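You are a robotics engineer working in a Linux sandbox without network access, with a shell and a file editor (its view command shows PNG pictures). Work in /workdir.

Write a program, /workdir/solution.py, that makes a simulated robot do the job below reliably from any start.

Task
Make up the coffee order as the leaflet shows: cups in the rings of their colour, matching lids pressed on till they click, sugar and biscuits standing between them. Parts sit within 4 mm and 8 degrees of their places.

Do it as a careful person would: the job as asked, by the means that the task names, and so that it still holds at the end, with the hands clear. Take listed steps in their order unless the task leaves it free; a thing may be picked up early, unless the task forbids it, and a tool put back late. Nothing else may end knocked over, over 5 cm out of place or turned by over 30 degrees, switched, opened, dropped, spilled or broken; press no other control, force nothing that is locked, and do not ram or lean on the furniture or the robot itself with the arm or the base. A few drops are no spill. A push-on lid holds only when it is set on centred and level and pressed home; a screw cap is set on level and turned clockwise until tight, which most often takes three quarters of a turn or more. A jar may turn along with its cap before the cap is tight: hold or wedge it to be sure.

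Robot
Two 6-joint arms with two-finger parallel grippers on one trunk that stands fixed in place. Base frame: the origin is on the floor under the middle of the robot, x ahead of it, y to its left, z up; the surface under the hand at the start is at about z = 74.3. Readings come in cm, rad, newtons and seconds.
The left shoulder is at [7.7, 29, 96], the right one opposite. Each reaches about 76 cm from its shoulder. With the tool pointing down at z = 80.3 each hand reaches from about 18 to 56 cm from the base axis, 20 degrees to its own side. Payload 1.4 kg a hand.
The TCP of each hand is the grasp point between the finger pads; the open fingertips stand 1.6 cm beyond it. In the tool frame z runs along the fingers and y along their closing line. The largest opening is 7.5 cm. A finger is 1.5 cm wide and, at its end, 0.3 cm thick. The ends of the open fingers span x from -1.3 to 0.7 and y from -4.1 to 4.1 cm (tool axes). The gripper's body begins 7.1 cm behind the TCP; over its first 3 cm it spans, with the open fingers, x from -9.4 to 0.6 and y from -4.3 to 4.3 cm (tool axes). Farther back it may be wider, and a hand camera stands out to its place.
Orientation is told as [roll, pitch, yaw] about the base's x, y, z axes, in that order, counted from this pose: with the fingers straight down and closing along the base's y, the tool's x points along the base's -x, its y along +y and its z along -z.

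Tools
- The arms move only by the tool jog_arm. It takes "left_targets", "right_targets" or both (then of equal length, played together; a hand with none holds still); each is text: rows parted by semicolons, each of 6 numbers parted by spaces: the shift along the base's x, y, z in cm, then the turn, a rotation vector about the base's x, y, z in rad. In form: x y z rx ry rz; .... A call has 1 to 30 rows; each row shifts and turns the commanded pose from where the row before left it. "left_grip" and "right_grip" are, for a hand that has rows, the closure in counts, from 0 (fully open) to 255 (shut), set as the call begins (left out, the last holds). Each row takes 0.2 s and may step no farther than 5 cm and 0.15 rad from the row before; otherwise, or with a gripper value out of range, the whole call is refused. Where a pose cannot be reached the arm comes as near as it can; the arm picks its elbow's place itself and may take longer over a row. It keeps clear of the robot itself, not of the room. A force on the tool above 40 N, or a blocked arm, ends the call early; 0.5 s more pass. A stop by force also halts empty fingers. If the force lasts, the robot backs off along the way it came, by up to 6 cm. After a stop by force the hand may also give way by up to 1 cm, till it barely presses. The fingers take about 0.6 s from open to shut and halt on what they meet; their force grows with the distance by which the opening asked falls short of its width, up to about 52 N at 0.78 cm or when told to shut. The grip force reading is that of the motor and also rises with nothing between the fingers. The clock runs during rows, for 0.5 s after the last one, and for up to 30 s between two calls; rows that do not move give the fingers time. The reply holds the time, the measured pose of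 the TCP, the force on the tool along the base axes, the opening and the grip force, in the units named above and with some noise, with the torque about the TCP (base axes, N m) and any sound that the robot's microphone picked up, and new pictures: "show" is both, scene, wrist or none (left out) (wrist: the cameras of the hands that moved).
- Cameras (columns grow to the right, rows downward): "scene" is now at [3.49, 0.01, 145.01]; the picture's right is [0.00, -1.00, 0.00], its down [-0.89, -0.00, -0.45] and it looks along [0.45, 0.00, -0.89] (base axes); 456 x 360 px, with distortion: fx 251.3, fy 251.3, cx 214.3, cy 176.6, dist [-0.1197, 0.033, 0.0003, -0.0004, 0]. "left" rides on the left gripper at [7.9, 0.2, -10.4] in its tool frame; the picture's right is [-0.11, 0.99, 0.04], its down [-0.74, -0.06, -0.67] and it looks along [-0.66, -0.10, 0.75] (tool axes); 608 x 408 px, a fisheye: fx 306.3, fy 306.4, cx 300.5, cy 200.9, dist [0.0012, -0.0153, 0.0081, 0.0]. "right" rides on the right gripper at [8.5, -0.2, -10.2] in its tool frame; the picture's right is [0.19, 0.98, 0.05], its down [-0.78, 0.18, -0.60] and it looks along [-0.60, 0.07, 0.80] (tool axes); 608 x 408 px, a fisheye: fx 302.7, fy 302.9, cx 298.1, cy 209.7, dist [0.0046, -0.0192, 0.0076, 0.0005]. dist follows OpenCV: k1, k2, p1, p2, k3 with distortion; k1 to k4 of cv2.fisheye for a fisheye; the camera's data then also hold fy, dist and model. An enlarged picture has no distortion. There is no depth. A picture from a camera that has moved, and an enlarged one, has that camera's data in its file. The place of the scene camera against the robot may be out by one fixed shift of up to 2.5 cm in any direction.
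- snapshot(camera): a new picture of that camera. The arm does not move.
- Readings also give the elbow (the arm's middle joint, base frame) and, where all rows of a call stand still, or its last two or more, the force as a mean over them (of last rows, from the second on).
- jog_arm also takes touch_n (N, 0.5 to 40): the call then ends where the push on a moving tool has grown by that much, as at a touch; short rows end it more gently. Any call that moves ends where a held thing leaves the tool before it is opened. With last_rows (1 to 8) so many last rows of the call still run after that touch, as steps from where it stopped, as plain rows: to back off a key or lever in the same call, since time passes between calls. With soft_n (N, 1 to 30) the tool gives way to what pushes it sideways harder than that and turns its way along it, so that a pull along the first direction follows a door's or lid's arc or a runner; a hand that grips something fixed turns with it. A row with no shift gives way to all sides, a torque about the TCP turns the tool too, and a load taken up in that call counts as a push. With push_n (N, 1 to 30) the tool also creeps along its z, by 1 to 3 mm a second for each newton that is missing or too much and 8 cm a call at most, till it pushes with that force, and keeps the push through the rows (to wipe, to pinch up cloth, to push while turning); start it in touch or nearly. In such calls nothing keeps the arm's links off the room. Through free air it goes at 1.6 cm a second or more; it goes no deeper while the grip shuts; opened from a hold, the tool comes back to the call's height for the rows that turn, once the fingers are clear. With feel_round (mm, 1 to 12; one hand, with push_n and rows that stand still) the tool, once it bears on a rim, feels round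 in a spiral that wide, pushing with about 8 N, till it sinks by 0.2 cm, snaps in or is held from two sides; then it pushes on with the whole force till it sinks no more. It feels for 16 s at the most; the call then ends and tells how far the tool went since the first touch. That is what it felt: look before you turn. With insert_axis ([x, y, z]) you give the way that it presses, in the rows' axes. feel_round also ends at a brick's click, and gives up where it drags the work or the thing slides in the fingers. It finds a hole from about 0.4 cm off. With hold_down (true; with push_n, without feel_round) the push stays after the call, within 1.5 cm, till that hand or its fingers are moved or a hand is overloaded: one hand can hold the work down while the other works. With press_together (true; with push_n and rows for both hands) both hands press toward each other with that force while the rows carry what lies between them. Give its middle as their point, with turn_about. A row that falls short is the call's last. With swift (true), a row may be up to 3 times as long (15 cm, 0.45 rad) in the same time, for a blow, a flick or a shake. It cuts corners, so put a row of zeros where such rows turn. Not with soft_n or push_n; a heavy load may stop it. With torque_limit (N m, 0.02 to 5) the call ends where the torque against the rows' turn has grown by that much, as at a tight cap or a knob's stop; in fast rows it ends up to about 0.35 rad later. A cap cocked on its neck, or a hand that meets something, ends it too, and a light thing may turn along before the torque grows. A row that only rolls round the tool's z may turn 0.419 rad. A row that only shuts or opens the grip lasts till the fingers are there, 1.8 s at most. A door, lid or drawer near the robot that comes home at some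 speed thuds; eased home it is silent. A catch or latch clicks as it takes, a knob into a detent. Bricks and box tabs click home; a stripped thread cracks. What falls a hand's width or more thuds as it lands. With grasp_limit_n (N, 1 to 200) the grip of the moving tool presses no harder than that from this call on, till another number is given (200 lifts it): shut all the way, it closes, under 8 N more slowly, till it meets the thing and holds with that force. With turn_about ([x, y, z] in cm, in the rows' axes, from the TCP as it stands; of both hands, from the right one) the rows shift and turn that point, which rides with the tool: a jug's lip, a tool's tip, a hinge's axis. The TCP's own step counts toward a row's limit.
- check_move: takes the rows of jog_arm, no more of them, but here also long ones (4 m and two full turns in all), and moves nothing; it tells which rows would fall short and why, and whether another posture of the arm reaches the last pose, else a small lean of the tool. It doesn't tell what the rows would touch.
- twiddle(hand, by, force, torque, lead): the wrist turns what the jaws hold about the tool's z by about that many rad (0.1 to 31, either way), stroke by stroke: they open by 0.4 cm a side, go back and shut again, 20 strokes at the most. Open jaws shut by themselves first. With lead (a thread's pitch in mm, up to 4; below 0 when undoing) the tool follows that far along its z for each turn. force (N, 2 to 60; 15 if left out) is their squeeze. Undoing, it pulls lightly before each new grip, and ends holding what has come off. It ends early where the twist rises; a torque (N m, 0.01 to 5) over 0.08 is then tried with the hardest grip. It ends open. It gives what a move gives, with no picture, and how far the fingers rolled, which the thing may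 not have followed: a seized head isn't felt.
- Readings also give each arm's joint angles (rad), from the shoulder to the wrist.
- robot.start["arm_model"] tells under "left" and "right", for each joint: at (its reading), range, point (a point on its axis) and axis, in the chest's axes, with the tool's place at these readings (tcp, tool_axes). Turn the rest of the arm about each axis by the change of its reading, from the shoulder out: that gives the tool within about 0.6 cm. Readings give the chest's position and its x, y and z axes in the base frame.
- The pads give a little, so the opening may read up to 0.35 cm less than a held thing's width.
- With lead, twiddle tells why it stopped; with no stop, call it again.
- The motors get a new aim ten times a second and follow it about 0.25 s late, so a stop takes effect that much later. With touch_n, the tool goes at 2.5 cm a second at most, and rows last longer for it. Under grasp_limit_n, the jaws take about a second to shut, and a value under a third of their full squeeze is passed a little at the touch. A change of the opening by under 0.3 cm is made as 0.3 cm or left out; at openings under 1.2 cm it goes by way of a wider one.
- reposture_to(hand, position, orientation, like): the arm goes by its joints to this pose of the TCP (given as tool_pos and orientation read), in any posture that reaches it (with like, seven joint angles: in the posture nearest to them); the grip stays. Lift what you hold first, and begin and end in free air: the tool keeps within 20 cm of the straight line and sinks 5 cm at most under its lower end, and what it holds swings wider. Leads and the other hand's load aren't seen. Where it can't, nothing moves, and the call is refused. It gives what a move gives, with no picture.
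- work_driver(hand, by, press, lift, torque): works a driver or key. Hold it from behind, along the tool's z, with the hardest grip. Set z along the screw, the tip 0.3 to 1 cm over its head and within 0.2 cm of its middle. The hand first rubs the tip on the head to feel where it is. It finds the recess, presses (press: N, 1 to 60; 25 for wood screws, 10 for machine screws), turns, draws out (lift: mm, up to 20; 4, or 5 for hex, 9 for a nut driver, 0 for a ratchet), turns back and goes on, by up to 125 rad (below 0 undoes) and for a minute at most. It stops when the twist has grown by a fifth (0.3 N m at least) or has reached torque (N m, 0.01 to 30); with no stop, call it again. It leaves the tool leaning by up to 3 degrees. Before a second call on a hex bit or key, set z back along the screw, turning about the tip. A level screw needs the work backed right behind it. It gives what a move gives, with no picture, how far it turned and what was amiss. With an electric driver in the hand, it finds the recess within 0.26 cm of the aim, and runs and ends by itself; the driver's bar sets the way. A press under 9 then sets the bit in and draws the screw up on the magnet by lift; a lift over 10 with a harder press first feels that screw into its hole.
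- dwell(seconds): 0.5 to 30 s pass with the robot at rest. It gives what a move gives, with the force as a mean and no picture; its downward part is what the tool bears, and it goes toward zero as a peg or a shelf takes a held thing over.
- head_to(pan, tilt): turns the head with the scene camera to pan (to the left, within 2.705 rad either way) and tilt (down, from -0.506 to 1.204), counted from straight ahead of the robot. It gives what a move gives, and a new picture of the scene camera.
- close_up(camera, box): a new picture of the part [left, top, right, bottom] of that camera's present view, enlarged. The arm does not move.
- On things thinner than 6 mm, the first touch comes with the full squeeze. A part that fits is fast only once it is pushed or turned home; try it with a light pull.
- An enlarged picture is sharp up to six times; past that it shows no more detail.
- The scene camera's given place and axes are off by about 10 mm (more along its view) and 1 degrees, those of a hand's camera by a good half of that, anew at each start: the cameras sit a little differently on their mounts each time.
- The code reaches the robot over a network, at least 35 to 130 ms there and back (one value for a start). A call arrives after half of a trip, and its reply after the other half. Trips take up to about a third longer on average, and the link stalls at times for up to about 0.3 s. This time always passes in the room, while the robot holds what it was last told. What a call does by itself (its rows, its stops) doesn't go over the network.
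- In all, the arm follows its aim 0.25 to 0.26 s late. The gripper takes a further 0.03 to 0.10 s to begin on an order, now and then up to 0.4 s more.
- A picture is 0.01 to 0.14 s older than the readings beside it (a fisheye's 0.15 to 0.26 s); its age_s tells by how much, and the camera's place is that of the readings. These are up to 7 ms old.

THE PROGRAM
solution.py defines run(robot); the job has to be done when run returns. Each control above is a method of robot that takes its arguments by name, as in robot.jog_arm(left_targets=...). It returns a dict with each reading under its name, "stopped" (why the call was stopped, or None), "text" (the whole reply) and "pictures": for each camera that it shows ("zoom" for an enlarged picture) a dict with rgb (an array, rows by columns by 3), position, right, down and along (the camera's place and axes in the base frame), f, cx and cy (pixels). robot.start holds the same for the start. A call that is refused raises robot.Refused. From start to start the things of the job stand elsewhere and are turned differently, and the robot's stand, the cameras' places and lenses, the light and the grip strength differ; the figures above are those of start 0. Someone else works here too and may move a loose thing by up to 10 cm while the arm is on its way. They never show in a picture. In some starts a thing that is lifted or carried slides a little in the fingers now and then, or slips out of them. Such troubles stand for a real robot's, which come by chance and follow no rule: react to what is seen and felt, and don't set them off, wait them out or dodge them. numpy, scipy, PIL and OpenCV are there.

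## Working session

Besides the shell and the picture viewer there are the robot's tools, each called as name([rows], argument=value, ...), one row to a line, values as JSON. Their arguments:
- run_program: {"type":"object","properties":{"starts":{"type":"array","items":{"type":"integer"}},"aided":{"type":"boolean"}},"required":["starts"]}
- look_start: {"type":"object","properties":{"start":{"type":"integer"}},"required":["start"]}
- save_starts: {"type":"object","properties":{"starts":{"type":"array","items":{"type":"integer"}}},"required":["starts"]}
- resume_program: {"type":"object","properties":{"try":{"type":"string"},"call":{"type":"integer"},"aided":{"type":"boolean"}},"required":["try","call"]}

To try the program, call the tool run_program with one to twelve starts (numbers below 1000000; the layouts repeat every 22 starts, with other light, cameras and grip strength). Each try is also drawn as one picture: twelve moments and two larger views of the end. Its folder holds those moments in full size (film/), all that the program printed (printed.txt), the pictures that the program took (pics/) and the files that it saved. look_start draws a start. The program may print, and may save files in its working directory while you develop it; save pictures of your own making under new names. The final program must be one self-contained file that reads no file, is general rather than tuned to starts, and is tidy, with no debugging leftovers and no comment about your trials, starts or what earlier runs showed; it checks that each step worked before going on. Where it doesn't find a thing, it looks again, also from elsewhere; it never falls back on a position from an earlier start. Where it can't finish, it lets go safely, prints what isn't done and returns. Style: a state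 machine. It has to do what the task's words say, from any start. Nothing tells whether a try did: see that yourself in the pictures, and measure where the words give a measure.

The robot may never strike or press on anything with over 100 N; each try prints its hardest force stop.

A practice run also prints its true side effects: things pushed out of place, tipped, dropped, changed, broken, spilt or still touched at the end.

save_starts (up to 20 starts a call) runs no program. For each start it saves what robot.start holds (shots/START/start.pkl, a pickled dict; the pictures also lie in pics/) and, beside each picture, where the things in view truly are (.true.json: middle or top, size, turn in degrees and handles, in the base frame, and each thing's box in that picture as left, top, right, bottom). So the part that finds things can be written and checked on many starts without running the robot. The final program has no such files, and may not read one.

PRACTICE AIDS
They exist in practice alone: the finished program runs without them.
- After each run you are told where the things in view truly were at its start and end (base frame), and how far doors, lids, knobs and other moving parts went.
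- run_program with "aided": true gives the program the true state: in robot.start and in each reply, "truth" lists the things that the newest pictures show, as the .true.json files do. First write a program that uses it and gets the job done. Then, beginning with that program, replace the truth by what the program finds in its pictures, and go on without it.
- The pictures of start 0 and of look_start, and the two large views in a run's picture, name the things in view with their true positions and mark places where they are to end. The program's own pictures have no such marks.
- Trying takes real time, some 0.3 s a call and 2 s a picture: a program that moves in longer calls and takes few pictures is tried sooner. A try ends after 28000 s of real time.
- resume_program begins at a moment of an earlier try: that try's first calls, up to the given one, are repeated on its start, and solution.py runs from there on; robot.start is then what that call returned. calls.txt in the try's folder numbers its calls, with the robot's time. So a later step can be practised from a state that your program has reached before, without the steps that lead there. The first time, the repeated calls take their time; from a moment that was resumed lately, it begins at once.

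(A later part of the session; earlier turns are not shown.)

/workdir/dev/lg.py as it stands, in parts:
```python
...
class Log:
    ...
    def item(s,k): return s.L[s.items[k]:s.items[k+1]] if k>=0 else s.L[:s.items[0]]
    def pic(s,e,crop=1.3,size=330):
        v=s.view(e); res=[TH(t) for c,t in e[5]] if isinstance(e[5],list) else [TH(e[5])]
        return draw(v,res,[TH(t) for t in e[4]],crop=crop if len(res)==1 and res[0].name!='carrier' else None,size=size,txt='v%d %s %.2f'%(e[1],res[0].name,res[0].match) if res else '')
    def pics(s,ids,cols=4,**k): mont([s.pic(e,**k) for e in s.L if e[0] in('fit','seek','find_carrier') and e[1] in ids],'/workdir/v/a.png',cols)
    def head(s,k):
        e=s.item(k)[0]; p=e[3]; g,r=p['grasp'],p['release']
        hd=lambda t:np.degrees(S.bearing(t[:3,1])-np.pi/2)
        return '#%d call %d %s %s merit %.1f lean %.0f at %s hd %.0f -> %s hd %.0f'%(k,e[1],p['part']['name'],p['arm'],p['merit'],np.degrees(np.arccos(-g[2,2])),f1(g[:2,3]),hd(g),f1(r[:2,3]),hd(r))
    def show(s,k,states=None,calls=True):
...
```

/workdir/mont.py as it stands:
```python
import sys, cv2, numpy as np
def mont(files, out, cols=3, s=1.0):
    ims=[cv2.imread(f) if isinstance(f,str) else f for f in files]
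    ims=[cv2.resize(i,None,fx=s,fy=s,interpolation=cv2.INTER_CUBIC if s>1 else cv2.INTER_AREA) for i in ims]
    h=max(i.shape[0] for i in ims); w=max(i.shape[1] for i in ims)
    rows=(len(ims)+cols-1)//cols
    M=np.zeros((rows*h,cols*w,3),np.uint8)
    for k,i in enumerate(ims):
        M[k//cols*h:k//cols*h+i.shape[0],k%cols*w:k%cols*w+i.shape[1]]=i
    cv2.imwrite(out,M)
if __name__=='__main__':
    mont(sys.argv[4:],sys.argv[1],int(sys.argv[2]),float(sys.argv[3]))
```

```bash
cd /workdir && cat parts/5_job.py; cat mk.sh; cat dev/tail.py dev/lg.py dev/ed.py
```

```text
# ---------------------------------------------------------------- the job

TABLE_GUESS = 74.0
CARRIER_BOX = lattice((-15, 15), (-15, 15), (0, 8))
# Where a hand looks at the carrier from: its offset from it, on its own side, lean and swerve.
LOOKOUTS = [((-14, 12, 23), 10, 0), ((-8, 30, 17), 20, 17), ((6, 30, 17), 25, 0), ((2, 16, 15), 25, 17),
            ((-8, 7, 14), 25, -17), ((-12, -4, 15), 25, 0), ((-6, 5, 21), 5, 17)]
GOOD_MATCH, FAIR_MATCH = 0.7, 0.45
MOST_SETBACKS = 6
LID_FORCE = 34


class State(Enum):
    CALIBRATE = auto()
    SURVEY = auto()
    CHOOSE = auto()
    APPROACH = auto()
    GRASP = auto()
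    CARRY = auto()
    AIM = auto()
    INSERT = auto()
    RELEASE = auto()
    BACK_OFF = auto()
    FINISH = auto()
    DONE = auto()


class Job:
    """The state machine: each state has a method of its name, which gives the next state."""

    def __init__(self, robot):
        self.link = Link(robot)
        self.head = Head(self.link)
        self.arms = [Arm(self.link, name) for name in ("left", "right")]
        self.seats = seats_of_the_order()
        self.setbacks = Counter()
        self.carrier = None
        self.loose = []
        self.plan = None
        self.held = None
        self.pecks = 0

    def run(self):
        state = State.CALIBRATE
        while state is not State.DONE:
            state = getattr(self, state.name.lower())()

    # what is where

    @property
    def table(self):
        return self.carrier.position[2]

    def seated(self, carrier):
        return [seat.part.moved(carrier.pose) for seat in self.seats if seat.part]

    def things(self):
        return [self.carrier] + self.seated(self.carrier) + self.loose

    def planner(self):
        return Planner(self.arms, self.carrier, self.things())

    def missing(self, name):
        wanted = 2 if name == "caddy" else sum(seat.name == name and not seat.part for seat in self.seats)
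        return wanted - sum(thing.name == name for thing in self.loose)

    def gather(self, views, name, spots, turns):
        """Add the clearest things of this name at the spots to the loose ones, as many as are missing."""
        sample = Thing(name, np.eye(4), self.carrier.scale)
        found = []
        for view in views if self.missing(name) else []:
            for score, thing in scan(view, sample, spots, turns, self.things(), self.missing(name) + 3):
                if score > 0.25 and (thing.kind not in ("cup", "lid")
                                         or (foot_shade(view, thing, self.things()) < (0.3 if thing.kind == "cup" else 0.6)) == ("black" in name)):
                    found.append((score, thing))
        for _, thing in sorted(found, key=lambda entry: -entry[0]):
            alike = [other for other in self.loose if other.kind == thing.kind]
            if self.missing(name) and all(norm(other.position - thing.position) > 5 for other in alike):
                self.loose.append(thing)

    def free_spots(self):
        spots = lattice(np.arange(18, 70, 0.5), np.arange(-56, 56, 0.5), (self.table,))
        for thing in self.things():
            near = norm(spots - thing.position, axis=1) < 18
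            near[near] = thing.distance(spots[near] + 0.3 * UP) < 1.5
            spots = spots[~near]
        return spots

    def refind_carrier(self):
        doubt = doubts(1, 0, 0, 5)
        view = self.head.look(self.carrier.position + CARRIER_BOX)
        found = fit(view, self.carrier, doubt, self.seated(self.carrier), window=0.9)
        if found.match < GOOD_MATCH:
            view = self.head.look(self.carrier.position + 1.7 * CARRIER_BOX)
            moved = seek(view, self.carrier, 12, doubt, self.seated(self.carrier), angles=np.arange(-48, 49, 4) * DEG)
            found = max(found, fit(view, moved, doubt, self.seated(moved), window=0.9), key=lambda thing: thing.match)
        if found.match > FAIR_MATCH:
            self.carrier = found
        return found.match > FAIR_MATCH

    def screens(self):
        return self.plan.arm.parts() + [thing for thing in self.things() if thing is not self.plan.part]

    def close_view(self, thing, margin):
        round_it = thing.corners()[::4, None] + margin * lattice((-1, 1), (-1, 1), (-1, 0.5))
        return self.plan.arm.look(round_it.reshape(-1, 3))

    def still_holding(self):
        """See how the part sits in the fingers now; tells whether it is still there."""
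        arm, handling = self.plan.arm, HANDLING[self.held.kind]
        if not handling.shut_to and arm.width() < 0.85 * handling.width * self.held.scale:
            return False
        tool = arm.pose()
        part, yaw = self.held.moved(tool), 2 * (self.held.kind == "biscuit")
        view = self.close_view(part, 1.5)
        found = fit(view, part, doubts(0.3, 0.08, 0.5 if part.kind == "stick" else 3, yaw), self.screens())
        if found.match < GOOD_MATCH:
            slid = seek(view, part, 2.8, doubts(0.5, 0.5, 6, yaw), self.screens(), axes=tool[:3, [2, 0, 1]],
                        angles=np.arange(-24, 25, 6) * DEG)
            found = slid if slid.match > found.match + 0.1 else found
        if found.match > FAIR_MATCH:
            self.held = found.moved(inv(tool))
        return found.match > FAIR_MATCH or not handling.shut_to

    def tool_goal(self):
        """The tool's pose that stands the held part upright at its goal."""
        goal = self.plan.goal
        twist = yaw_of(self.plan.release @ self.held.pose) - yaw_of(goal)
        if self.held.kind == "biscuit":
            twist -= wrapped(twist, np.pi)
        return goal @ upright((0, 0, 0), twist) @ inv(self.held.pose)

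    def depth(self):
        return HANDLING[self.held.kind].depth * self.held.scale if self.plan.seat else 0.0

    def park(self):
        for arm in self.arms:
            rest = frame(tool_axes(0.5 * arm.side, 0), (20, 48 * arm.side, 100))
            if norm(gap(rest, arm.pose())) > 5:
                arm.move(rest, width=OPENING)

    # the states

    def calibrate(self):
        """Learn the errors of the arms and the cameras from many looks at the carrier."""
        self.park()
        self.head.turn_to(0.0, 1.0)
        guess = Thing("carrier", upright((42, 0, TABLE_GUESS)))
        found = find_carrier(self.head.lens, guess, 24, np.arange(0, 360, 6) * DEG)
        view = self.head.look(found.position + CARRIER_BOX)
        found = fit(view, found, doubts(2, 2, 4, 4))
        eye = view.pose[:3, 3]
        scale = (eye[2] - TABLE_GUESS) / (eye[2] - found.position[2])
        calibration = Calibration(
            Thing("carrier", upright(eye + scale * (found.position - eye), yaw_of(found.pose)), scale))
        calibration.add(self.head, view, found)
        for arm in self.arms:
            for offset, lean, swerve in LOOKOUTS:
                middle = calibration.carrier.position
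                place = middle + np.multiply(offset, (1, arm.side, 1))
                outward = bearing(place - arm.shoulder)
                heading = bearing(middle - place) + arm.side * swerve * DEG
                heading = np.clip(heading, outward - 1.2, outward + 1.2)
                poses = [frame(tool_axes(heading, more * DEG), place) for more in range(lean, 50, 3)]
                arm.move(max(poses, key=lambda pose: min(arm.slack(pose), 1.0)), rest=3)
                if arm.fingertips_match < 0.85:
                    arm.find_fingertips()
                view = arm.look()
                found = find_carrier(view, calibration.carrier, 7, np.array([-5, 0, 5]) * DEG, arm.parts())
                if found.match > 0.55:
                    calibration.add(arm, view, found)
                    calibration.solve()
            self.park()
        self.carrier = calibration.carrier
        return State.SURVEY

    def survey(self):
        """With the arms out of the way, find the carrier and all that stands round it."""
        self.park()
        self.refind_carrier()
        views = [self.head.look(lattice((18, 72), (-4 * side, 51 * side), (self.table, self.table + 5)))
                 for side in (1, -1)]
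        self.loose = []
        self.gather(views, "caddy", self.free_spots()[::3], [turn(yaw * DEG * UP) for yaw in range(0, 180, 10)])
        for name in ("black cup", "black lid", "white cup", "white lid"):
            self.gather(views, name, self.free_spots(), [np.eye(3)])
        caddies = [thing for thing in self.loose if thing.kind == "caddy"]
        for name in ("biscuit", "sugar stick") if caddies else ():
            pockets = [caddy.world((end * POCKET_AT, 0, CADDY_FLOOR) + 0.3 * lattice(range(-2, 3), range(-2, 3), (0,)))
                       for caddy in caddies for end in (1, -1)]
            self.gather(views, name, np.vstack(pockets), [caddy.pose[:3, :3] for caddy in caddies])
        for thing in self.loose:
            if thing.kind == "biscuit":
                thing.pose[:3, :3] = min(caddies, key=lambda caddy: caddy.distance(thing.position)).pose[:3, :3]
        return State.CHOOSE

    def choose(self):
        """Pick the next move: the leaflet's steps in turn, and in each the hardest move first."""
        for kind in HANDLING:
            plans = []
            for name in dict.fromkeys(seat.name for seat in self.seats if seat.kind == kind):
                seats = [seat for seat in self.seats if seat.name == name and seat.is_ready()]
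                parts = [thing for thing in self.loose if thing.name == name]
                if seats and parts and self.setbacks[name] < MOST_SETBACKS:
                    plans.append(self.planner().first_move(parts, seats))
            plans = [plan for plan in plans if plan.merit > 0]
            if plans:
                self.plan = min(plans, key=lambda plan: plan.merit)
                return State.APPROACH
        return State.FINISH

    def approach(self):
        """Hold the open fingers just over the part and see exactly where it stands."""
        plan, arm, part = self.plan, self.plan.arm, self.plan.part
        tips = part.world(HANDLING[part.kind].height * UP)
        over = (part.corners()[:, 2].max() + 1.2 - tips[2]) * UP
        if not arm.move(shifted(self.planner().raised(plan.grasp, tips), 1.5 * UP), width=opening_for(part)):
            return State.BACK_OFF
        for _ in range(3):
            if not arm.move(shifted(plan.grasp, over), pace=2, rest=3):
                break
            guess = replace(part, pose=shifted(part.pose, (plan.part.position - part.position) * UP))
            doubt = doubts(1, 0.06, 0, 10 * (part.kind == "biscuit"))
            found = seek(self.close_view(guess, 1.5), guess, 1.5, doubt, self.screens())
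            if found.match < FAIR_MATCH:
                break
            shift = norm(found.position - part.position)
            part, plan.grasp = found, found.pose @ inv(part.pose) @ plan.grasp
            if shift < 0.4:
                self.held = part.moved(inv(plan.grasp))
                return State.GRASP
        return State.BACK_OFF

    def grasp(self):
        """Go down round the part, shut the fingers on it and lift it."""
        plan, arm, handling = self.plan, self.plan.arm, HANDLING[self.held.kind]
        if arm.lower(plan.grasp, stride=0.8, give=0.8) > 0.4:
            return State.BACK_OFF
        arm.settle(plan.grasp, np.zeros(3), 0.2)
        self.held = self.held.moved(inv(arm.pose()) @ plan.grasp)
        self.held.pose[1, 3] = 0
        if self.held.kind == "stick":
            self.held.name = "pinched stick"
        arm.grip(handling.shut_to * self.held.scale, grasp_limit_n=handling.squeeze)
        if not handling.shut_to and abs(arm.width() - handling.width * self.held.scale) > 0.45:
            return State.BACK_OFF
        arm.move(self.planner().raised(plan.grasp, plan.part.position), pace=1.5, rest=3)
        return State.CARRY if self.still_holding() else State.BACK_OFF

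    def carry(self):
        """Take the part over everything else to above its goal."""
        arm, planner = self.plan.arm, self.planner()
        start = planner.raised(arm.pose(), put(arm.pose(), self.held.position))
        if start[2, 3] > arm.pose()[2, 3] + 0.7:
            arm.settle(start, np.zeros(3), 1.0)
        sag = gap(arm.command, arm.told_pose())[2] * UP
        arrived = arm.move(shifted(planner.raised(self.tool_goal(), self.plan.goal[:3, 3]), 0.5 * sag), pace=2.5, rest=3)
        self.pecks = 0
        return State.AIM

    def aim(self):
        """See the part and its seat from the hand, and bring the one just over the other."""
        plan, arm = self.plan, self.plan.arm
        carrier = self.carrier
        for _ in range(4):
            if not self.still_holding():
                return State.BACK_OFF
            if plan.seat:
                screens = arm.parts() + [self.held.moved(arm.pose())] + self.seated(carrier)
                carrier = fit(arm.look(), carrier, doubts(0.4, 0.3, 0.7, 0.7), screens, window=0.7)
                plan.goal = plan.seat.pose(carrier)
            hover = shifted(self.tool_goal(), (self.depth() + 0.5) * UP)
            if norm(gap(hover, arm.pose())[:3]) < 1.0:
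                arm.settle(hover, self.held.position, 0.07)
                return State.INSERT
            arm.lower(shifted(hover, 0.3 * UP), stride=2.0, give=1.2)
            arm.step(np.zeros(6))
        return State.INSERT

    def insert(self):
        """Lower the part into its seat; a lid is pressed till it snaps. If it catches, aim anew."""
        plan, arm = self.plan, self.plan.arm
        goal = self.tool_goal()
        left = arm.lower(goal, stride=0.4, give=0.7)
        if plan.seat and self.held.kind == "lid":
            home = left < self.depth() + 0.3 and arm.press(LID_FORCE)
        else:
            home = left < 0.5
        self.pecks += 1
        if home or self.pecks >= 8:
            return State.RELEASE
        arm.relax()
        arm.step(np.r_[0, 0, 1.2, 0, 0, 0], pace=1.0, rest=3)
        return State.AIM

    def release(self):
        """Let go, draw the hand up and see whether the part sits in its seat."""
        plan, arm = self.plan, self.plan.arm
        arm.relax()
        tool = arm.pose()
        arm.grip(opening_for(plan.part))
        part, self.held = replace(self.held.moved(tool), name=plan.part.name), None
        arm.step(np.r_[0, 0, 6, 0, 0, 0], pace=1.5, rest=3)
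        if plan.seat:
            screens = arm.parts() + self.seated(self.carrier)
            carrier = fit(arm.look(), self.carrier, doubts(0.4, 0.3, 0.7, 0.7), screens + [part], window=0.9)
            goal = plan.seat.pose(carrier)
            part.pose = goal @ upright((0, 0, 0), yaw_of(part.pose) - yaw_of(goal))
            doubt = doubts(0.2, 0.05, 2, 3 * (part.kind == "biscuit"))
            part = fit(self.close_view(part, 1.0), part, doubt, screens + [carrier], window=0.6)
            plan.seat.part = part.moved(inv(carrier.pose))
        arm.move(shifted(tool, (self.table + 14 - tool[2, 3]) * UP))
        return State.SURVEY

    def back_off(self):
        """Something went wrong: open the fingers, draw the hand up and begin this part again."""
        arm = self.plan.arm
        self.setbacks[self.plan.part.name] += 1
        self.held = None
        arm.relax()
        arm.grip(opening_for(self.plan.part))
        arm.move(shifted(arm.pose(), max(0, self.table + 14 - arm.pose()[2, 3]) * UP), pace=2)
        return State.SURVEY

    def finish(self):
        self.park()
        undone = [seat.name for seat in self.seats if not seat.part]
        print("Not done: " + ", ".join(undone) if undone else "The order is made up.")
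        return State.DONE


def run(robot):
    Job(robot).run()
#!/bin/sh
# mk.sh [final|extra.py]
cd /workdir
if [ "$1" = final ]; then cat parts/*.py > solution.py; else cat parts/*.py dev/tail.py $1 > solution.py; fi
python3 -c "import ast;ast.parse(open('solution.py').read())" && wc -l solution.py


# ================= DEBUG TAIL
import pickle, time, traceback, copy, os
_LOG = []
_T0 = time.time()
_OUT = []
def _note(*a):
    _OUT.append(" ".join(str(x) for x in a))
class _Robot:
    def __init__(s, r):
        s.r = r; s.start = r.start; s.Refused = r.Refused; s.n = 0; s.truth = r.start.get("truth")
    def __getattr__(s, name):
        def f(**k):
            r = getattr(s.r, name)(**k); s.n += 1
            s.truth = r.get("truth", s.truth)
            _LOG.append(("call", s.n, name, k, {a: b for a, b in r.items() if a != "pictures"}))
            return r
        return f
def _plain(t):
    return dict(name=t.name, pose=t.pose.copy(), scale=t.scale, match=t.match, seen=t.seen)
_depth = [0]; _VIEWS = {}
def _wrap(name):
    g = globals(); f = g[name]
    import inspect; sig = inspect.signature(f)
    def w(*a, **k):
        _depth[0] += 1
        try: r = f(*a, **k)
        finally: _depth[0] -= 1
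        if not _depth[0]:
            b = sig.bind(*a, **k).arguments; v = a[0]
            res = [(c, _plain(t)) for c, t in r] if isinstance(r, list) else _plain(r)
            _LOG.append((name, v.n, v.pose.copy(), _plain(a[1]), [_plain(t) for t in b.get("screens", ())], res, b.get("doubt")))
        return r
    g[name] = w
for _n in ("fit", "seek", "scan", "find_carrier"): _wrap(_n)
_vi = View.__init__
def _view_init(s, p):
    _vi(s, p); s.n = len(_VIEWS); _VIEWS[s.n] = (_R[0].n, p)
View.__init__ = _view_init
_R = [None]
def _state(name):
    f = getattr(Job, name)
    def w(s):
        p = s.plan
        _LOG.append(("state", _R[0].n, name, p and dict(merit=p.merit, arm=p.arm.name, part=_plain(p.part), grasp=p.grasp, release=p.release, seat=p.seat and p.seat.at),
                     s.carrier and _plain(s.carrier), [(a.errors.copy(), a.mount.copy(), a.told_mount.copy(), a.fingertips_match) for a in s.arms], [_plain(t) for t in s.loose]))
        if _STOP(s, name): return State.DONE
        return f(s)
    setattr(Job, name, w)
for _s in State:
    if _s is not State.DONE: _state(_s.name.lower())
def _STOP(s, name): return False
def run(robot):
    _R[0] = _Robot(robot)
    try: Job(_R[0]).run()
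    except Exception: traceback.print_exc(limit=-4, file=__import__("sys").stdout)
    finally:
        pickle.dump((_LOG, _VIEWS, robot.start), open("log.pkl", "wb"))
        print("calls", _R[0].n, "views", len(_VIEWS), "real %.0f cpu %.0f" % (time.time() - _T0, time.process_time()))
from dbg import *
import re
NM={'black piccolo cup':'black cup','white piccolo cup':'white cup','black piccolo lid':'black lid','white piccolo lid':'white lid','wrapped biscuit':'biscuit','sugar stick':'sugar stick','sugar caddy':'caddy','cup carrier':'carrier'}
def TH(d): return S.Thing(**d)
def f1(a,n=1): return '['+' '.join('%.*f'%(n,x) for x in a)+']'
class Log:
    def __init__(s,run):
        d=glob.glob('/workdir/runs/%03d_start%s'%tuple(int(x) for x in run.split(':')))[0]; s.dir=d
        s.L,s.V,s.start=pickle.load(open(d+'/log.pkl','rb'))
        s.items=[]
        for i,e in enumerate(s.L):
            if e[0]=='state' and e[2]=='approach': s.items.append(i)
        s.items.append(len(s.L))
    def view(s,e):
        v=S.View(s.V[e[1]][1]); v.pose=e[2]; return v
    def arm(s,e):
        class F: pass
        R=F(); R.start=s.start; a=S.Arm(S.Link(R),e[3]['arm']); a.errors,a.mount,a.told_mount,_=e[5][a.name=='right']; return a
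    def item(s,k): return s.L[s.items[k]:s.items[k+1]] if k>=0 else s.L[:s.items[0]]
    def pic(s,e,crop=1.3,size=330):
        v=s.view(e); res=[TH(t) for c,t in e[5]] if isinstance(e[5],list) else [TH(e[5])]
        return draw(v,res,[TH(t) for t in e[4]],crop=crop if len(res)==1 and res[0].name!='carrier' else None,size=size,txt='v%d %s %.2f'%(e[1],res[0].name,res[0].match) if res else '')
    def pics(s,ids,cols=4,**k): mont([s.pic(e,**k) for e in s.L if e[0] in('fit','seek','find_carrier') and e[1] in ids],'/workdir/v/a.png',cols)
    def head(s,k):
        e=s.item(k)[0]; p=e[3]; g,r=p['grasp'],p['release']
        hd=lambda t:np.degrees(S.bearing(t[:3,1])-np.pi/2)
        return '#%d call %d %s %s merit %.1f lean %.0f at %s hd %.0f -> %s hd %.0f'%(k,e[1],p['part']['name'],p['arm'],p['merit'],np.degrees(np.arccos(-g[2,2])),f1(g[:2,3]),hd(g),f1(r[:2,3]),hd(r))
    def show(s,k,states=None,calls=True):
        I=s.item(k); a=s.arm(I[0]); h=a.name; print(s.head(k)); on=True; nm=I[0][3]['part']['name']; z0=I[0][4]['pose'][2,3]
        for e in I:
            if e[0]=='state':
                on=states is None and e[2] not in('survey','choose') or states is not None and e[2] in states
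                if on: print('--',e[2])
            elif e[0]=='call' and h+'_tool_pos' in e[4]:
                r=e[4]; a.link.readings=r; k_=e[3]
                if not(on and calls): continue
                rows=np.array([[float(x) for x in q.split()] for q in k_.get(h+'_targets','0 0 0 0 0 0').split(';')]); P=a.pose()[:3,3]
                T=[t for t in r.get('truth',[]) if NM.get(t['name'])==nm]; t=min(T,key=lambda t:S.norm(P[:2]-t['centre'][:2])) if T else None
                ex={x:y for x,y in r.items() if not re.match('left_|right_|chest|head |t$|text|truth|.* joints allow|stops so|stopped in',x) and y is not None}
                print(e[1],f1(rows.sum(0)[:3],2),{x.replace(h+'_',''):y for x,y in k_.items() if 'targets' not in x} or '','->',f1(P-[0,0,z0],2),'F',f1(r[h+'_ft_force'],0),'w%.2f g%.0f'%(r[h+'_gripper_width'],r[h+'_grip_force']),'T'+f1(t['centre'])+str(t.get('tilt','')) if t else '',ex or '')
            elif e[0] in('fit','seek','find_carrier') and on:
                f=TH(e[5]); g=S.gap(f.pose,e[3]['pose'])
                print('     v%d %s m%.2f n%d d%s r%s at %s'%(e[1],f.name,f.match,f.seen,f1(g[:3],2),f1(np.degrees(g[3:])),f1(f.position-[0,0,z0],2)))
def sub(f,a,b,n=1):
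    f='/workdir/parts/'+[x for x in __import__('os').listdir('/workdir/parts') if x.startswith(str(f))][0]
    s=open(f).read(); assert s.count(a)>=1,('missing',a); assert n==0 or s.count(a)==n,('count',s.count(a),a); open(f,'w').write(s.replace(a,b))
def span(f,a,b,new):
    f='/workdir/parts/'+[x for x in __import__('os').listdir('/workdir/parts') if x.startswith(str(f))][0]
    s=open(f).read(); i=s.index(a); j=s.index(b,i+1) if b else len(s); open(f,'w').write(s[:i]+new+s[j:])
```

```bash
cd /workdir && cat dev/dbg.py | head -80; ls runs/009_start2 runs/009_start2/film | head -40; cd dev && export OMP_NUM_THREADS=1 && python3 -c "
from lg import *
g=Log('9:2')
for k in range(len(g.items)-1): print(g.head(k))
"
```

```text
import sys,glob,types,pickle,cv2,numpy as np
sys.path[:0]=['/workdir']
from mont import mont
np.set_printoptions(precision=2,suppress=True,linewidth=200)
def source(): return ''.join(open(f).read() for f in sorted(glob.glob('/workdir/parts/*.py')))
def module():
    m=types.ModuleType('S'); sys.modules['S']=m; open('/tmp/S.py','w').write(source()); exec(compile(source(),'/tmp/S.py','exec'),m.__dict__); return m
S=module()
def draw(view,things,screens=(),crop=None,size=400,txt=''):
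    I=np.clip(view.rgb,0,255).astype(np.uint8)[...,::-1]; A=[S.outline(view,t,screens)[1] for t in things]
    lo=np.zeros(2); w,h=view.size
    if crop and len(np.vstack(A)):
        B=np.vstack([view.project(t.corners()) for t in things]); w=h=(B.max(0)-B.min(0)).max()*crop; lo=(B.min(0)+B.max(0))/2-w/2
    k=size/w; I=cv2.warpAffine(I,np.array([[k,0,-k*lo[0]],[0,k,-k*lo[1]]]),(size,int(h*k)),flags=cv2.INTER_CUBIC)
    for px,col in zip(A,[(0,255,0),(255,0,255),(255,255,0),(0,0,255)]*9):
        for u in (px-lo)*k: cv2.circle(I,(int(u[0]*8),int(u[1]*8)),9,col,-1,cv2.LINE_AA,3)
    cv2.putText(I,txt,(3,14),0,.45,(0,255,255),1,cv2.LINE_AA)
    return I
def tool(r,h):
    a,b,c=r[h+'_orientation']; return S.frame(S.tool_axes(c,-b,a),r[h+'_tool_pos'])
def tune(name,make,x0,cases,doubt,steps,rounds=4,win=.2):
    """coordinate search of shape parameters; cases: [view,thing,screens]"""
    def cost(x,keep=False):
        make(x); c=0
        for k in cases:
            v,t,sc=k
            f=S.fit(v,t,doubt,sc,window=win)
            if keep: k.append(f) if False else None; res.append(f)
            P,px,n,ti=S.outline(v,f,sc); o,real=S.nearest_edges(v,px,n,ti,.15*v.pixels_per_cm(f.position)); o=o/v.pixels_per_cm(f.position)
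            c+=np.mean(np.log1p((np.where(real,o,.15)/.015)**2))
        return c/len(cases)
    x=np.array(x0,float); st=np.array(steps,float)*np.ones(len(x)); best=cost(x)
    for r in range(rounds):
        for i in range(len(x)):
            for sg in (1,-1):
                moved=False
                while True:
                    y=x.copy(); y[i]+=sg*st[i]; c=cost(y)
                    if c<best-1e-4: best,x,moved=c,y,True
                    else: break
                if moved: break
        print(r,'%.3f'%best,np.round(x,3).tolist()); st*=.6
    res=[]; cost(x,True); return x,res
runs/009_start2:
calls.txt
film
film.png
log.pkl
pics
printed.txt
solution.py

runs/009_start2/film:
00_0s.png
01_22s.png
02_70s.png
03_97s.png
04_145s.png
05_183s.png
06_263s.png
07_335s.png
08_466s.png
09_585s.png
10_761s.png
11_843s.png
#0 call 38 white cup left merit 1.7 lean 25 at [40.1 -13.8] hd -52 -> [36.8 13.2] hd -29
#1 call 79 white cup right merit 1.1 lean 34 at [48.3 -14.0] hd 21 -> [45.3 12.8] hd 47
#2 call 121 black cup left merit 2.0 lean 20 at [45.2 25.1] hd -7 -> [36.9 -1.1] hd -45
#3 call 166 black cup left merit 1.7 lean 20 at [30.2 27.4] hd -43 -> [45.3 -1.1] hd -38
#4 call 204 white lid right merit 2.0 lean 20 at [40.3 -25.2] hd 8 -> [36.7 12.9] hd 54
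#5 call 214 white lid right merit 2.0 lean 20 at [54.9 -27.6] hd 3 -> [36.7 12.9] hd 54
#6 call 263 white lid right merit 1.3 lean 30 at [43.3 -20.9] hd 14 -> [45.1 12.8] hd 48
#7 call 303 black lid left merit 2.0 lean 20 at [50.4 44.3] hd 18 -> [36.8 -0.8] hd -45
#8 call 341 black lid left merit 1.9 lean 20 at [32.5 39.2] hd 31 -> [45.2 -1.0] hd -38
#9 call 379 sugar stick left merit 2.0 lean 20 at [55.4 33.1] hd 4 -> [39.3 6.1] hd -36
#10 call 426 sugar stick right merit 1.3 lean 30 at [62.5 -18.9] hd 11 -> [43.0 5.9] hd 20
#11 call 470 biscuit left merit 1.7 lean 20 at [57.9 27.9] hd 25 -> [46.8 6.0] hd -0
#12 call 553 biscuit right merit 1.1 lean 34 at [62.6 -13.4] hd -3 -> [35.3 6.0] hd -0
```

```bash
cd /workdir/dev && export OMP_NUM_THREADS=1 && python3 -c "
from lg import *
g=Log('9:2')
g.show(9); g.show(10,states=['aim','insert','release'])
"
```

```text
#9 call 379 sugar stick left merit 2.0 lean 20 at [55.4 33.1] hd 4 -> [39.3 6.1] hd -36
-- approach
380 [35.59 -15.48 -14.61] {'grip': 166} -> [55.54 33.17 12.02] F [-2 -0 -0] w2.70 g0 T[56.2 33.6 77.2] 
381 [0.00 0.00 -1.60]  -> [55.50 33.07 10.61] F [0 -0 0] w2.70 g0 T[56.2 33.6 77.2] 
     v116 sugar stick m0.98 n63 d[0.30 -0.19 0.04] r[0.0 0.0 0.0] at [55.95 32.89 0.59]
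-- grasp
383 [0.16 -0.13 -0.81]  -> [55.67 33.07 9.67] F [-2 -0 1] w2.70 g0 T[56.2 33.6 77.2] 
384 [0.04 -0.13 -0.81]  -> [55.71 32.74 8.91] F [1 0 1] w2.70 g0 T[56.2 33.6 77.2] 
385 [0.01 0.10 -0.80]  -> [55.81 32.97 8.13] F [-8 -1 1] w2.70 g0 T[56.2 33.6 77.2] 
386 [-0.06 -0.06 -0.80]  -> [55.82 32.80 7.38] F [-1 -0 0] w2.70 g0 T[56.2 33.6 77.2] 
387 [-0.07 0.06 -0.80]  -> [55.71 32.84 6.55] F [-0 0 0] w2.70 g0 T[56.2 33.6 77.2] 
388 [0.01 0.03 -0.20]  -> [55.73 32.85 6.30] F [1 1 0] w2.70 g0 T[56.2 33.6 77.2] 
389 [0.00 0.00 0.00] {'grasp_limit_n': 8, 'grip': 236} -> [55.59 32.89 6.05] F [1 -0 1] w0.24 g32 T[56.2 33.4 77.2] {'stopped': 'stopped in row 4 (left hand): the held thing left the tool; the commanded pose is now the measured one'}
390 [0.12 -0.02 8.44]  -> [55.60 32.85 13.87] F [-1 -0 -1] w0.57 g3 T[56.1 33.4 85.0] 
     v117 pinched stick m0.69 n27 d[0.05 0.15 0.01] r[0.3 -0.0 -0.0] at [55.78 33.00 8.17]
     v117 pinched stick m0.61 n23 d[0.62 0.21 -0.62] r[3.1 -5.4 -0.0] at [56.35 33.06 7.54]
-- carry
392 [-16.97 -27.61 0.27]  -> [39.14 6.32 14.52] F [1 -0 -1] w0.57 g4 T[39.6 6.7 85.8] 
-- aim
     v118 pinched stick m0.67 n26 d[-0.02 0.03 0.01] r[0.2 -0.2 -0.0] at [39.40 6.28 8.83]
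     v118 pinched stick m1.00 n33 d[-0.00 0.07 0.19] r[-7.7 -12.8 -0.0] at [39.42 6.32 9.01]
     v119 carrier m0.94 n182 d[0.02 -0.05 0.01] r[-0.0 0.1 0.1] at [41.42 5.95 0.01]
395 [0.90 -0.76 -2.13]  -> [40.18 5.50 12.89] F [-4 3 1] w0.57 g4 T[40.4 5.9 84.2] 
396 [0.17 -0.19 -2.05]  -> [40.30 5.11 10.89] F [-2 1 1] w0.57 g4 T[40.4 5.7 82.2] 
397 [0.09 0.08 -1.95]  -> [40.33 5.27 8.90] F [-4 1 0] w0.57 g4 T[40.3 5.7 80.2] 
398 [0.00 0.00 0.00]  -> [40.33 5.26 8.92] F [-1 1 -0] w0.57 g4 T[40.3 5.7 80.2] 
     v120 pinched stick m0.94 n31 d[0.06 -0.01 -0.01] r[-0.0 0.0 -0.0] at [39.44 5.96 3.52]
     v121 carrier m0.96 n174 d[0.04 0.20 -0.02] r[-0.1 0.2 0.2] at [41.46 6.15 -0.01]
401 [0.08 0.13 -0.19]  -> [40.34 5.32 8.72] F [-2 1 0] w0.57 g4 T[40.3 5.8 80.0] 
402 [0.07 0.09 -0.04]  -> [40.38 5.37 8.73] F [0 1 2] w0.57 g4 T[40.4 5.8 80.0] 
403 [0.04 0.05 -0.05]  -> [40.47 5.50 8.71] F [-0 -1 1] w0.57 g4 T[40.5 6.0 80.0] 
404 [-0.03 -0.04 -0.03]  -> [40.49 5.42 8.68] F [-1 -0 1] w0.57 g3 T[40.5 5.9 80.0] 
405 [-0.04 0.01 -0.01]  -> [40.49 5.42 8.68] F [0 0 0] w0.57 g4 T[40.5 5.9 80.0] 
406 [-0.04 0.01 -0.01]  -> [40.49 5.42 8.68] F [-0 0 1] w0.57 g4 T[40.5 5.9 80.0] 
407 [-0.04 0.01 -0.01]  -> [40.47 5.41 8.65] F [0 0 0] w0.57 g4 T[40.5 5.9 80.0] 
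-- insert
408 [-0.03 0.02 -0.40]  -> [40.41 5.46 8.31] F [-0 0 1] w0.57 g4 T[40.4 5.9 79.6] 
409 [0.02 -0.01 -0.40]  -> [40.43 5.42 7.95] F [0 0 1] w0.57 g3 T[40.4 5.9 79.2] 
410 [0.00 0.01 -0.40]  -> [40.51 5.36 7.57] F [5 -3 -0] w0.57 g4 T[40.5 5.9 78.9] 
411 [-0.06 0.05 -0.41]  -> [40.49 5.38 7.30] F [-1 1 1] w0.57 g4 T[40.5 5.9 78.7] 
412 [-0.04 0.04 -0.40]  -> [40.67 5.25 7.05] F [1 -1 2] w0.57 g3 T[40.7 5.7 78.5] 
413 [-0.17 0.13 -0.41]  -> [40.63 5.30 6.66] F [-1 -0 1] w0.57 g5 T[40.7 5.8 78.2] 
414 [-0.14 0.10 -0.41]  -> [40.66 5.27 6.24] F [-4 2 1] w0.57 g4 T[40.8 5.7 77.9] 
415 [-0.16 0.12 -0.41]  -> [40.69 5.31 5.97] F [1 -1 3] w0.57 g4 T[40.8 5.7 77.8] 
416 [-0.18 0.09 -0.21]  -> [40.56 5.35 5.74] F [-5 2 2] w0.57 g4 T[40.7 5.8 77.6] 
-- release
417 [0.91 -0.71 0.80]  -> [40.81 5.05 5.86] F [-2 2 0] w0.57 g4 T[40.9 5.7 77.6] 
418 [0.00 0.00 0.00] {'grip': 166} -> [40.88 5.11 5.87] F [1 -0 1] w2.57 g0 T[42.0 3.7 76.5] 
419 [0.00 0.00 6.00]  -> [40.43 5.37 11.26] F [0 -0 -0] w2.57 g0 T[42.0 3.7 76.5] 
     v122 carrier m0.95 n183 d[0.03 0.13 0.03] r[-0.1 0.2 0.2] at [41.44 6.13 0.03]
     v123 sugar stick m0.05 n3 d[-0.08 0.19 -0.01] r[-2.1 -0.9 -0.0] at [39.42 6.32 0.40]
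422 [0.26 -0.25 2.32]  -> [40.66 5.06 13.65] F [-0 1 -3] w2.57 g0 T[42.0 3.7 76.5] 
#10 call 426 sugar stick right merit 1.3 lean 30 at [62.5 -18.9] hd 11 -> [43.0 5.9] hd 20
-- aim
     v130 pinched stick m0.97 n38 d[0.01 0.02 0.00] r[0.0 0.0 0.0] at [43.41 5.92 9.09]
     v131 carrier m0.99 n134 d[-0.01 0.14 -0.01] r[0.0 0.2 0.1] at [41.36 6.16 -0.01]
443 [-0.05 0.24 -2.00]  -> [43.69 6.06 12.99] F [3 2 1] w0.54 g3 T[43.8 6.2 84.4] 
444 [-0.06 0.07 -2.00]  -> [43.63 6.17 10.94] F [7 6 1] w0.54 g3 T[43.8 6.3 82.3] 
445 [-0.02 -0.01 -1.55]  -> [43.56 6.04 9.42] F [1 -0 0] w0.54 g3 T[43.7 6.3 80.9] 
446 [0.00 0.00 0.00]  -> [43.54 6.03 9.36] F [-2 -2 0] w0.54 g3 T[43.7 6.2 80.8] 
     v132 pinched stick m0.87 n34 d[0.00 -0.03 -0.00] r[0.1 0.0 0.0] at [43.24 6.06 3.50]
     v133 carrier m0.99 n153 d[-0.05 -0.04 -0.03] r[0.1 -0.1 -0.0] at [41.31 6.12 -0.03]
449 [-0.00 0.04 -0.19]  -> [43.54 6.08 9.15] F [-6 -7 -0] w0.54 g3 T[43.7 6.3 80.6] 
-- insert
450 [-0.00 0.02 -0.40]  -> [43.59 6.11 8.94] F [6 5 -0] w0.54 g3 T[43.6 6.4 80.3] 
451 [-0.04 -0.01 -0.40]  -> [43.53 6.17 8.54] F [3 4 0] w0.54 g3 T[43.6 6.4 79.9] 
452 [0.00 -0.05 -0.40]  -> [43.59 6.01 8.09] F [-4 -4 1] w0.54 g2 T[43.6 6.4 79.6] 
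453 [-0.04 0.06 -0.40]  -> [43.48 6.22 7.88] F [0 -1 1] w0.54 g3 T[43.6 6.5 79.3] 
454 [0.04 -0.09 -0.40]  -> [43.81 6.22 7.46] F [6 5 0] w0.54 g3 T[43.8 6.5 79.0] 
455 [-0.19 -0.09 -0.40]  -> [43.72 6.46 7.21] F [1 0 2] w0.54 g3 T[43.8 6.6 78.9] 
456 [-0.13 -0.25 -0.41]  -> [43.79 6.44 7.09] F [1 1 2] w0.54 g4 T[43.9 6.6 78.8] 
457 [-0.18 -0.24 -0.41]  -> [43.68 6.30 6.68] F [2 2 2] w0.54 g3 T[43.9 6.5 78.5] 
458 [-0.10 -0.14 -0.40]  -> [43.61 6.16 6.55] F [-0 0 1] w0.54 g3 T[43.8 6.4 78.3] 
459 [-0.05 -0.04 -0.37]  -> [43.76 6.18 6.37] F [4 5 2] w0.54 g3 T[43.9 6.5 78.2] 
460 [-0.16 -0.06 -0.20]  -> [43.67 6.23 6.03] F [-1 -1 2] w0.54 g3 T[43.9 6.5 78.0] 
-- release
461 [1.05 0.97 1.34]  -> [44.07 6.62 6.37] F [-1 -0 0] w0.54 g3 T[44.1 6.7 78.2] 
462 [0.00 0.00 0.00] {'grip': 166} -> [43.88 6.40 6.08] F [0 1 -0] w2.65 g0 T[46.4 7.7 76.6] 
463 [0.00 0.00 6.00]  -> [43.63 6.29 11.45] F [0 1 -1] w2.65 g0 T[46.4 7.7 76.6] 
     v134 carrier m0.98 n150 d[0.06 0.00 0.02] r[0.1 0.2 0.0] at [41.44 6.03 0.02]
     v135 sugar stick m0.14 n8 d[-0.23 0.59 0.00] r[6.6 2.4 -0.0] at [43.14 6.61 0.38]
466 [0.40 0.24 2.00]  -> [44.00 6.57 13.68] F [6 7 0] w2.65 g0 T[46.4 7.7 76.6] 
```

View /workdir/runs/009_start2/film.png

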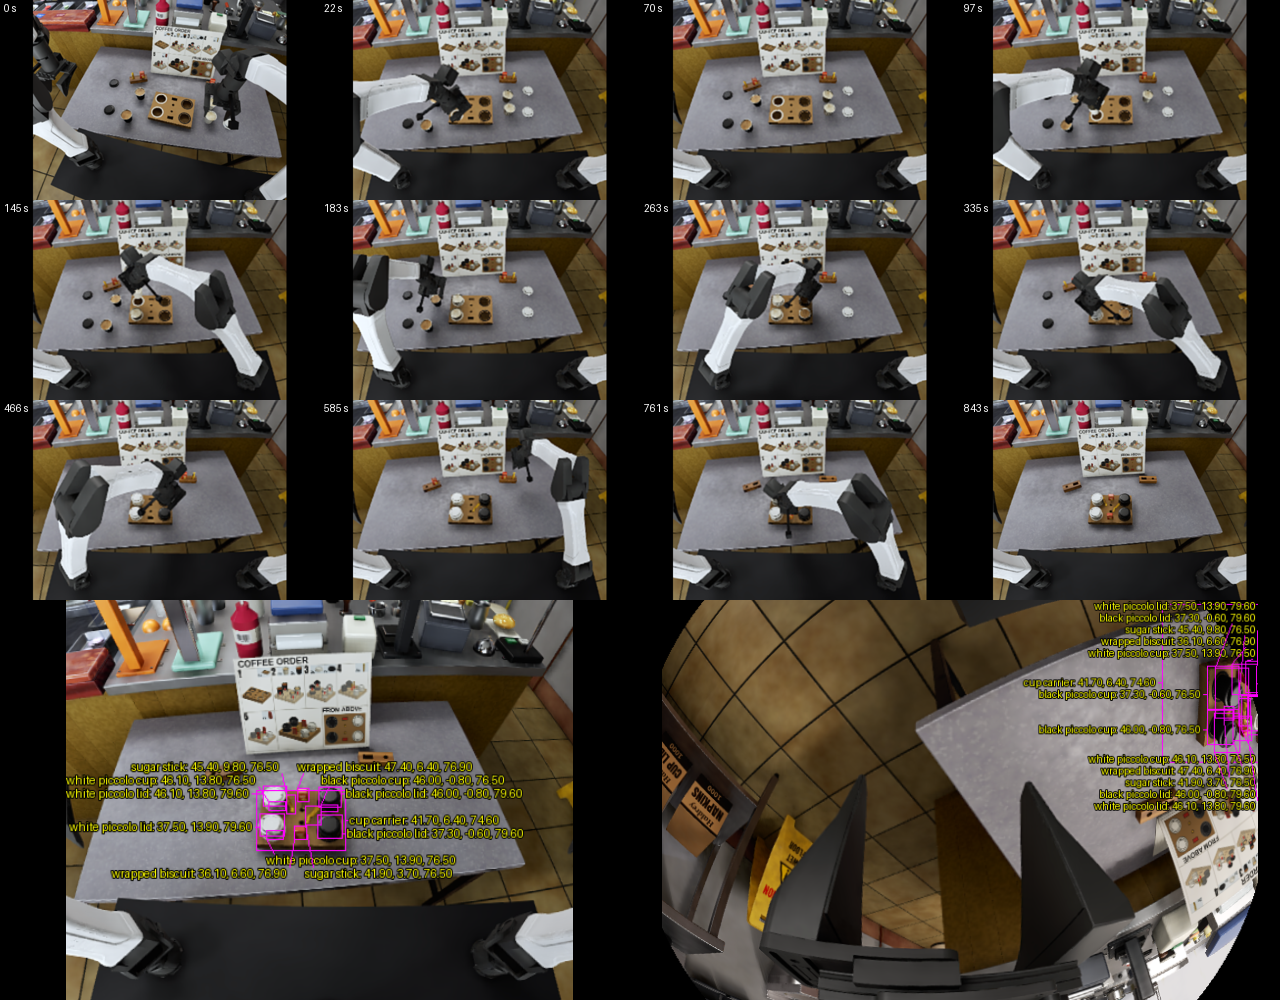

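```bash
cd /workdir/dev && export OMP_NUM_THREADS=1 && python3 -c "
from lg import *
g=Log('9:2')
g.pics([116,117,118,120,121,130,132,133],cols=4,size=400,crop=1.5)
"
```

```text
(no output)
```

View /workdir/v/a.png

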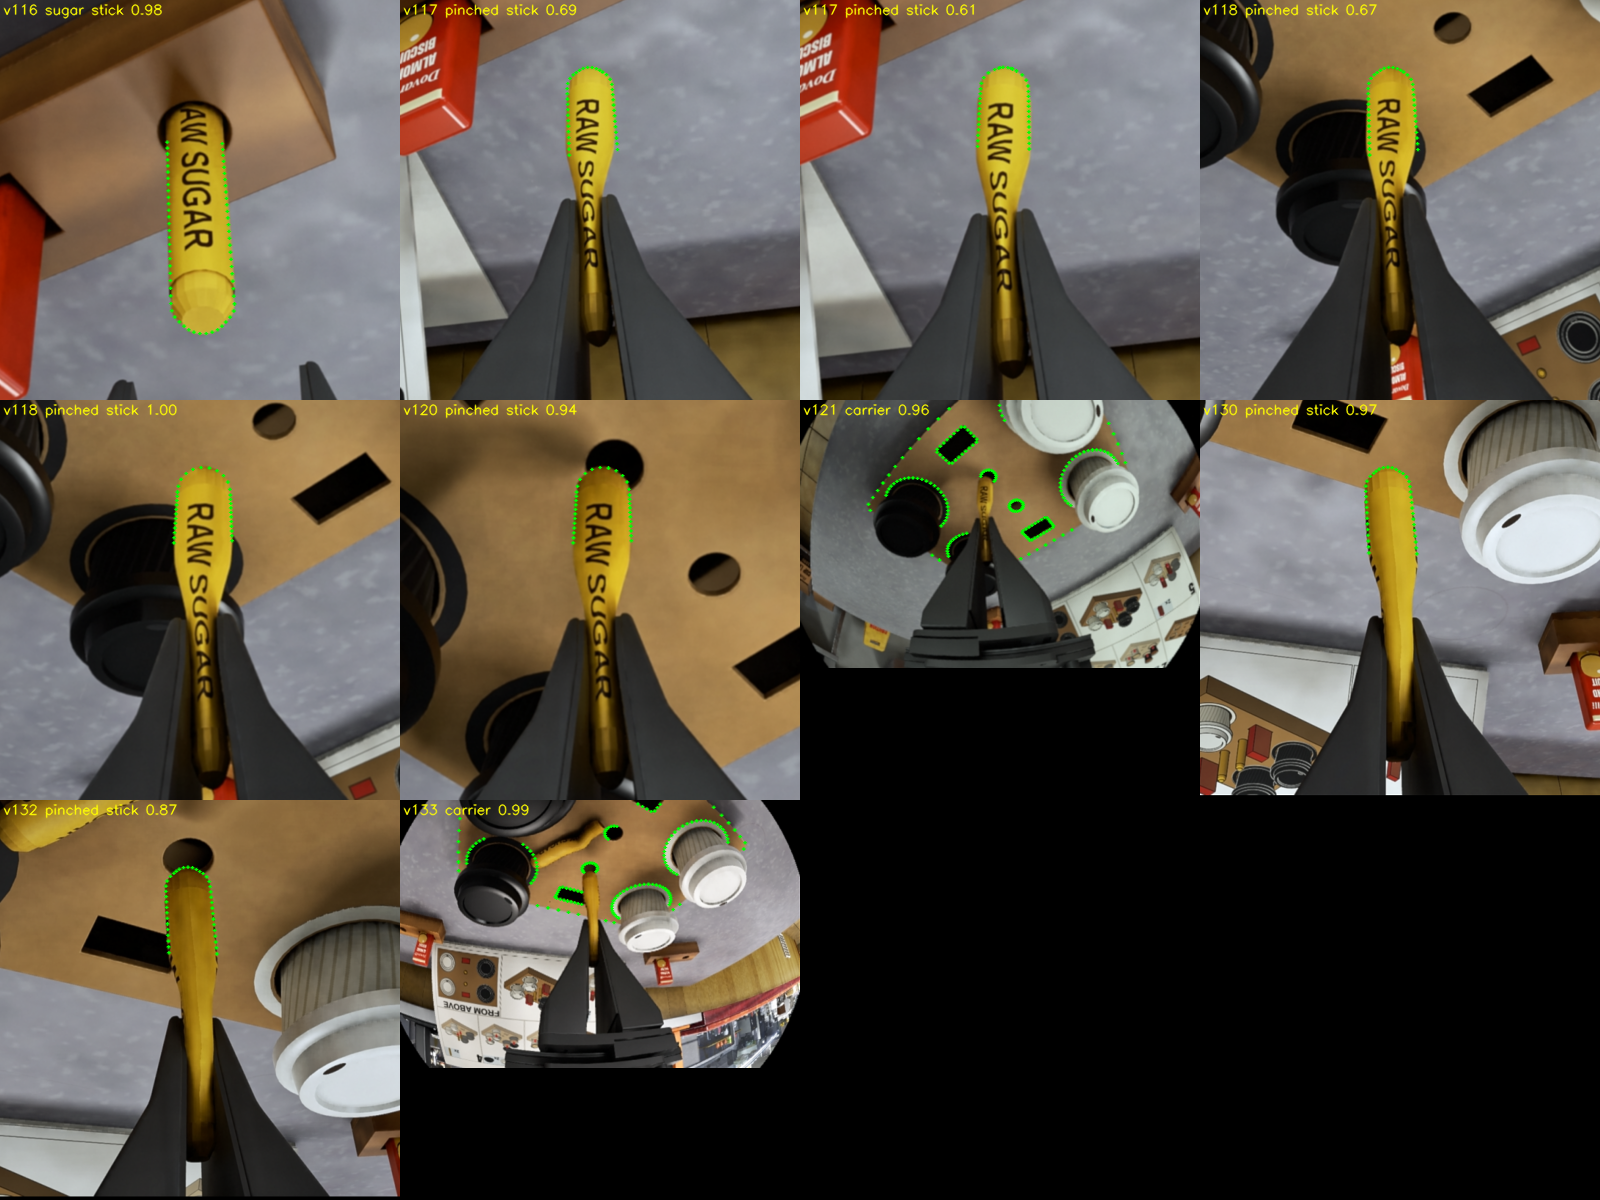

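```bash
cd /workdir/dev && export OMP_NUM_THREADS=1 && python3 -c "
from lg import *
ims=[]
for s in (0,1,3,5,7,8,9):
    g=Log('9:%d'%s)
    for k in range(len(g.items)-1):
        if 'stick' in g.head(k):
            I=g.item(k)
            E=[e for e in I if e[0] in('fit','seek') and 'stick' in e[3]['name']]
            P=[e for e in E if 'pinched' in e[3]['name']]
            print(s,g.head(k),[e[1] for e in E])
            if P: ims+= [g.pic(P[-1],size=260,crop=1.4),g.pic(E[-1],size=260,crop=1.6)]
mont(ims,'/workdir/v/a.png',6)
"
```

```text
0 #9 call 544 sugar stick left merit 2.0 lean 20 at [53.5 29.2] hd -1 -> [37.1 -0.5] hd -45 [176, 177, 178, 178, 179, 179, 181, 184]
0 #10 call 593 sugar stick right merit 1.9 lean 20 at [52.9 -33.2] hd -4 -> [36.0 -5.0] hd 52 [188, 189, 190, 191, 193, 193, 195, 197, 200]
1 #8 call 357 sugar stick left merit 2.0 lean 20 at [54.9 36.3] hd 7 -> [47.4 9.6] hd -26 [112, 113, 114, 116, 119]
1 #9 call 398 sugar stick right merit 1.1 lean 34 at [61.2 -15.5] hd 15 -> [43.5 9.6] hd 47 [123, 124, 125, 127, 130]
3 #8 call 370 sugar stick right merit 1.1 lean 34 at [64.1 -21.6] hd 8 -> [43.1 -1.3] hd 38 [116, 117, 118, 120, 120, 122, 122, 124, 124, 126, 126, 128, 130, 130, 132, 135]
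3 #9 call 452 sugar stick left merit 1.1 lean 34 at [64.9 32.8] hd 3 -> [42.7 3.0] hd -24 [139, 140, 141, 142, 142, 144, 147]
5 #8 call 386 sugar stick right merit 1.3 lean 30 at [61.1 -28.9] hd 1 -> [43.7 8.0] hd 45 [114, 115, 116, 118, 118, 121]
5 #9 call 430 sugar stick left merit 1.3 lean 30 at [62.3 36.9] hd 7 -> [47.6 8.4] hd -15 [125, 126, 126, 127, 127, 129, 132]
7 #10 call 400 sugar stick right merit 2.0 lean 20 at [45.6 -31.5] hd -2 -> [33.5 2.7] hd 50 [124, 125, 126, 128, 131]
7 #11 call 442 sugar stick left merit 1.8 lean 20 at [54.0 31.3] hd 2 -> [33.4 7.2] hd -64 [135, 136, 136, 137, 137, 139, 142]
8 #8 call 317 sugar stick left merit 2.0 lean 20 at [56.1 36.8] hd 8 -> [42.1 3.1] hd -37 [99, 100, 101, 103, 106]
8 #9 call 362 sugar stick right merit 2.0 lean 20 at [54.7 -25.4] hd 5 -> [37.6 3.2] hd 46 [110, 111, 112, 112, 113, 115, 118]
9 #8 call 384 sugar stick left merit 2.0 lean 20 at [53.5 25.5] hd -5 -> [36.3 -2.1] hd -47 [120, 121, 122, 122, 123, 123, 125, 127, 129, 131, 133, 135, 137, 139, 141, 143, 145, 147, 149, 151, 153, 155, 157, 159, 161, 163, 165, 167, 169, 171, 173, 175, 178]
9 #9 call 539 sugar stick right merit 2.0 lean 20 at [54.6 -26.8] hd 4 -> [36.6 1.7] hd 46 [182, 183, 184, 186, 189]
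```

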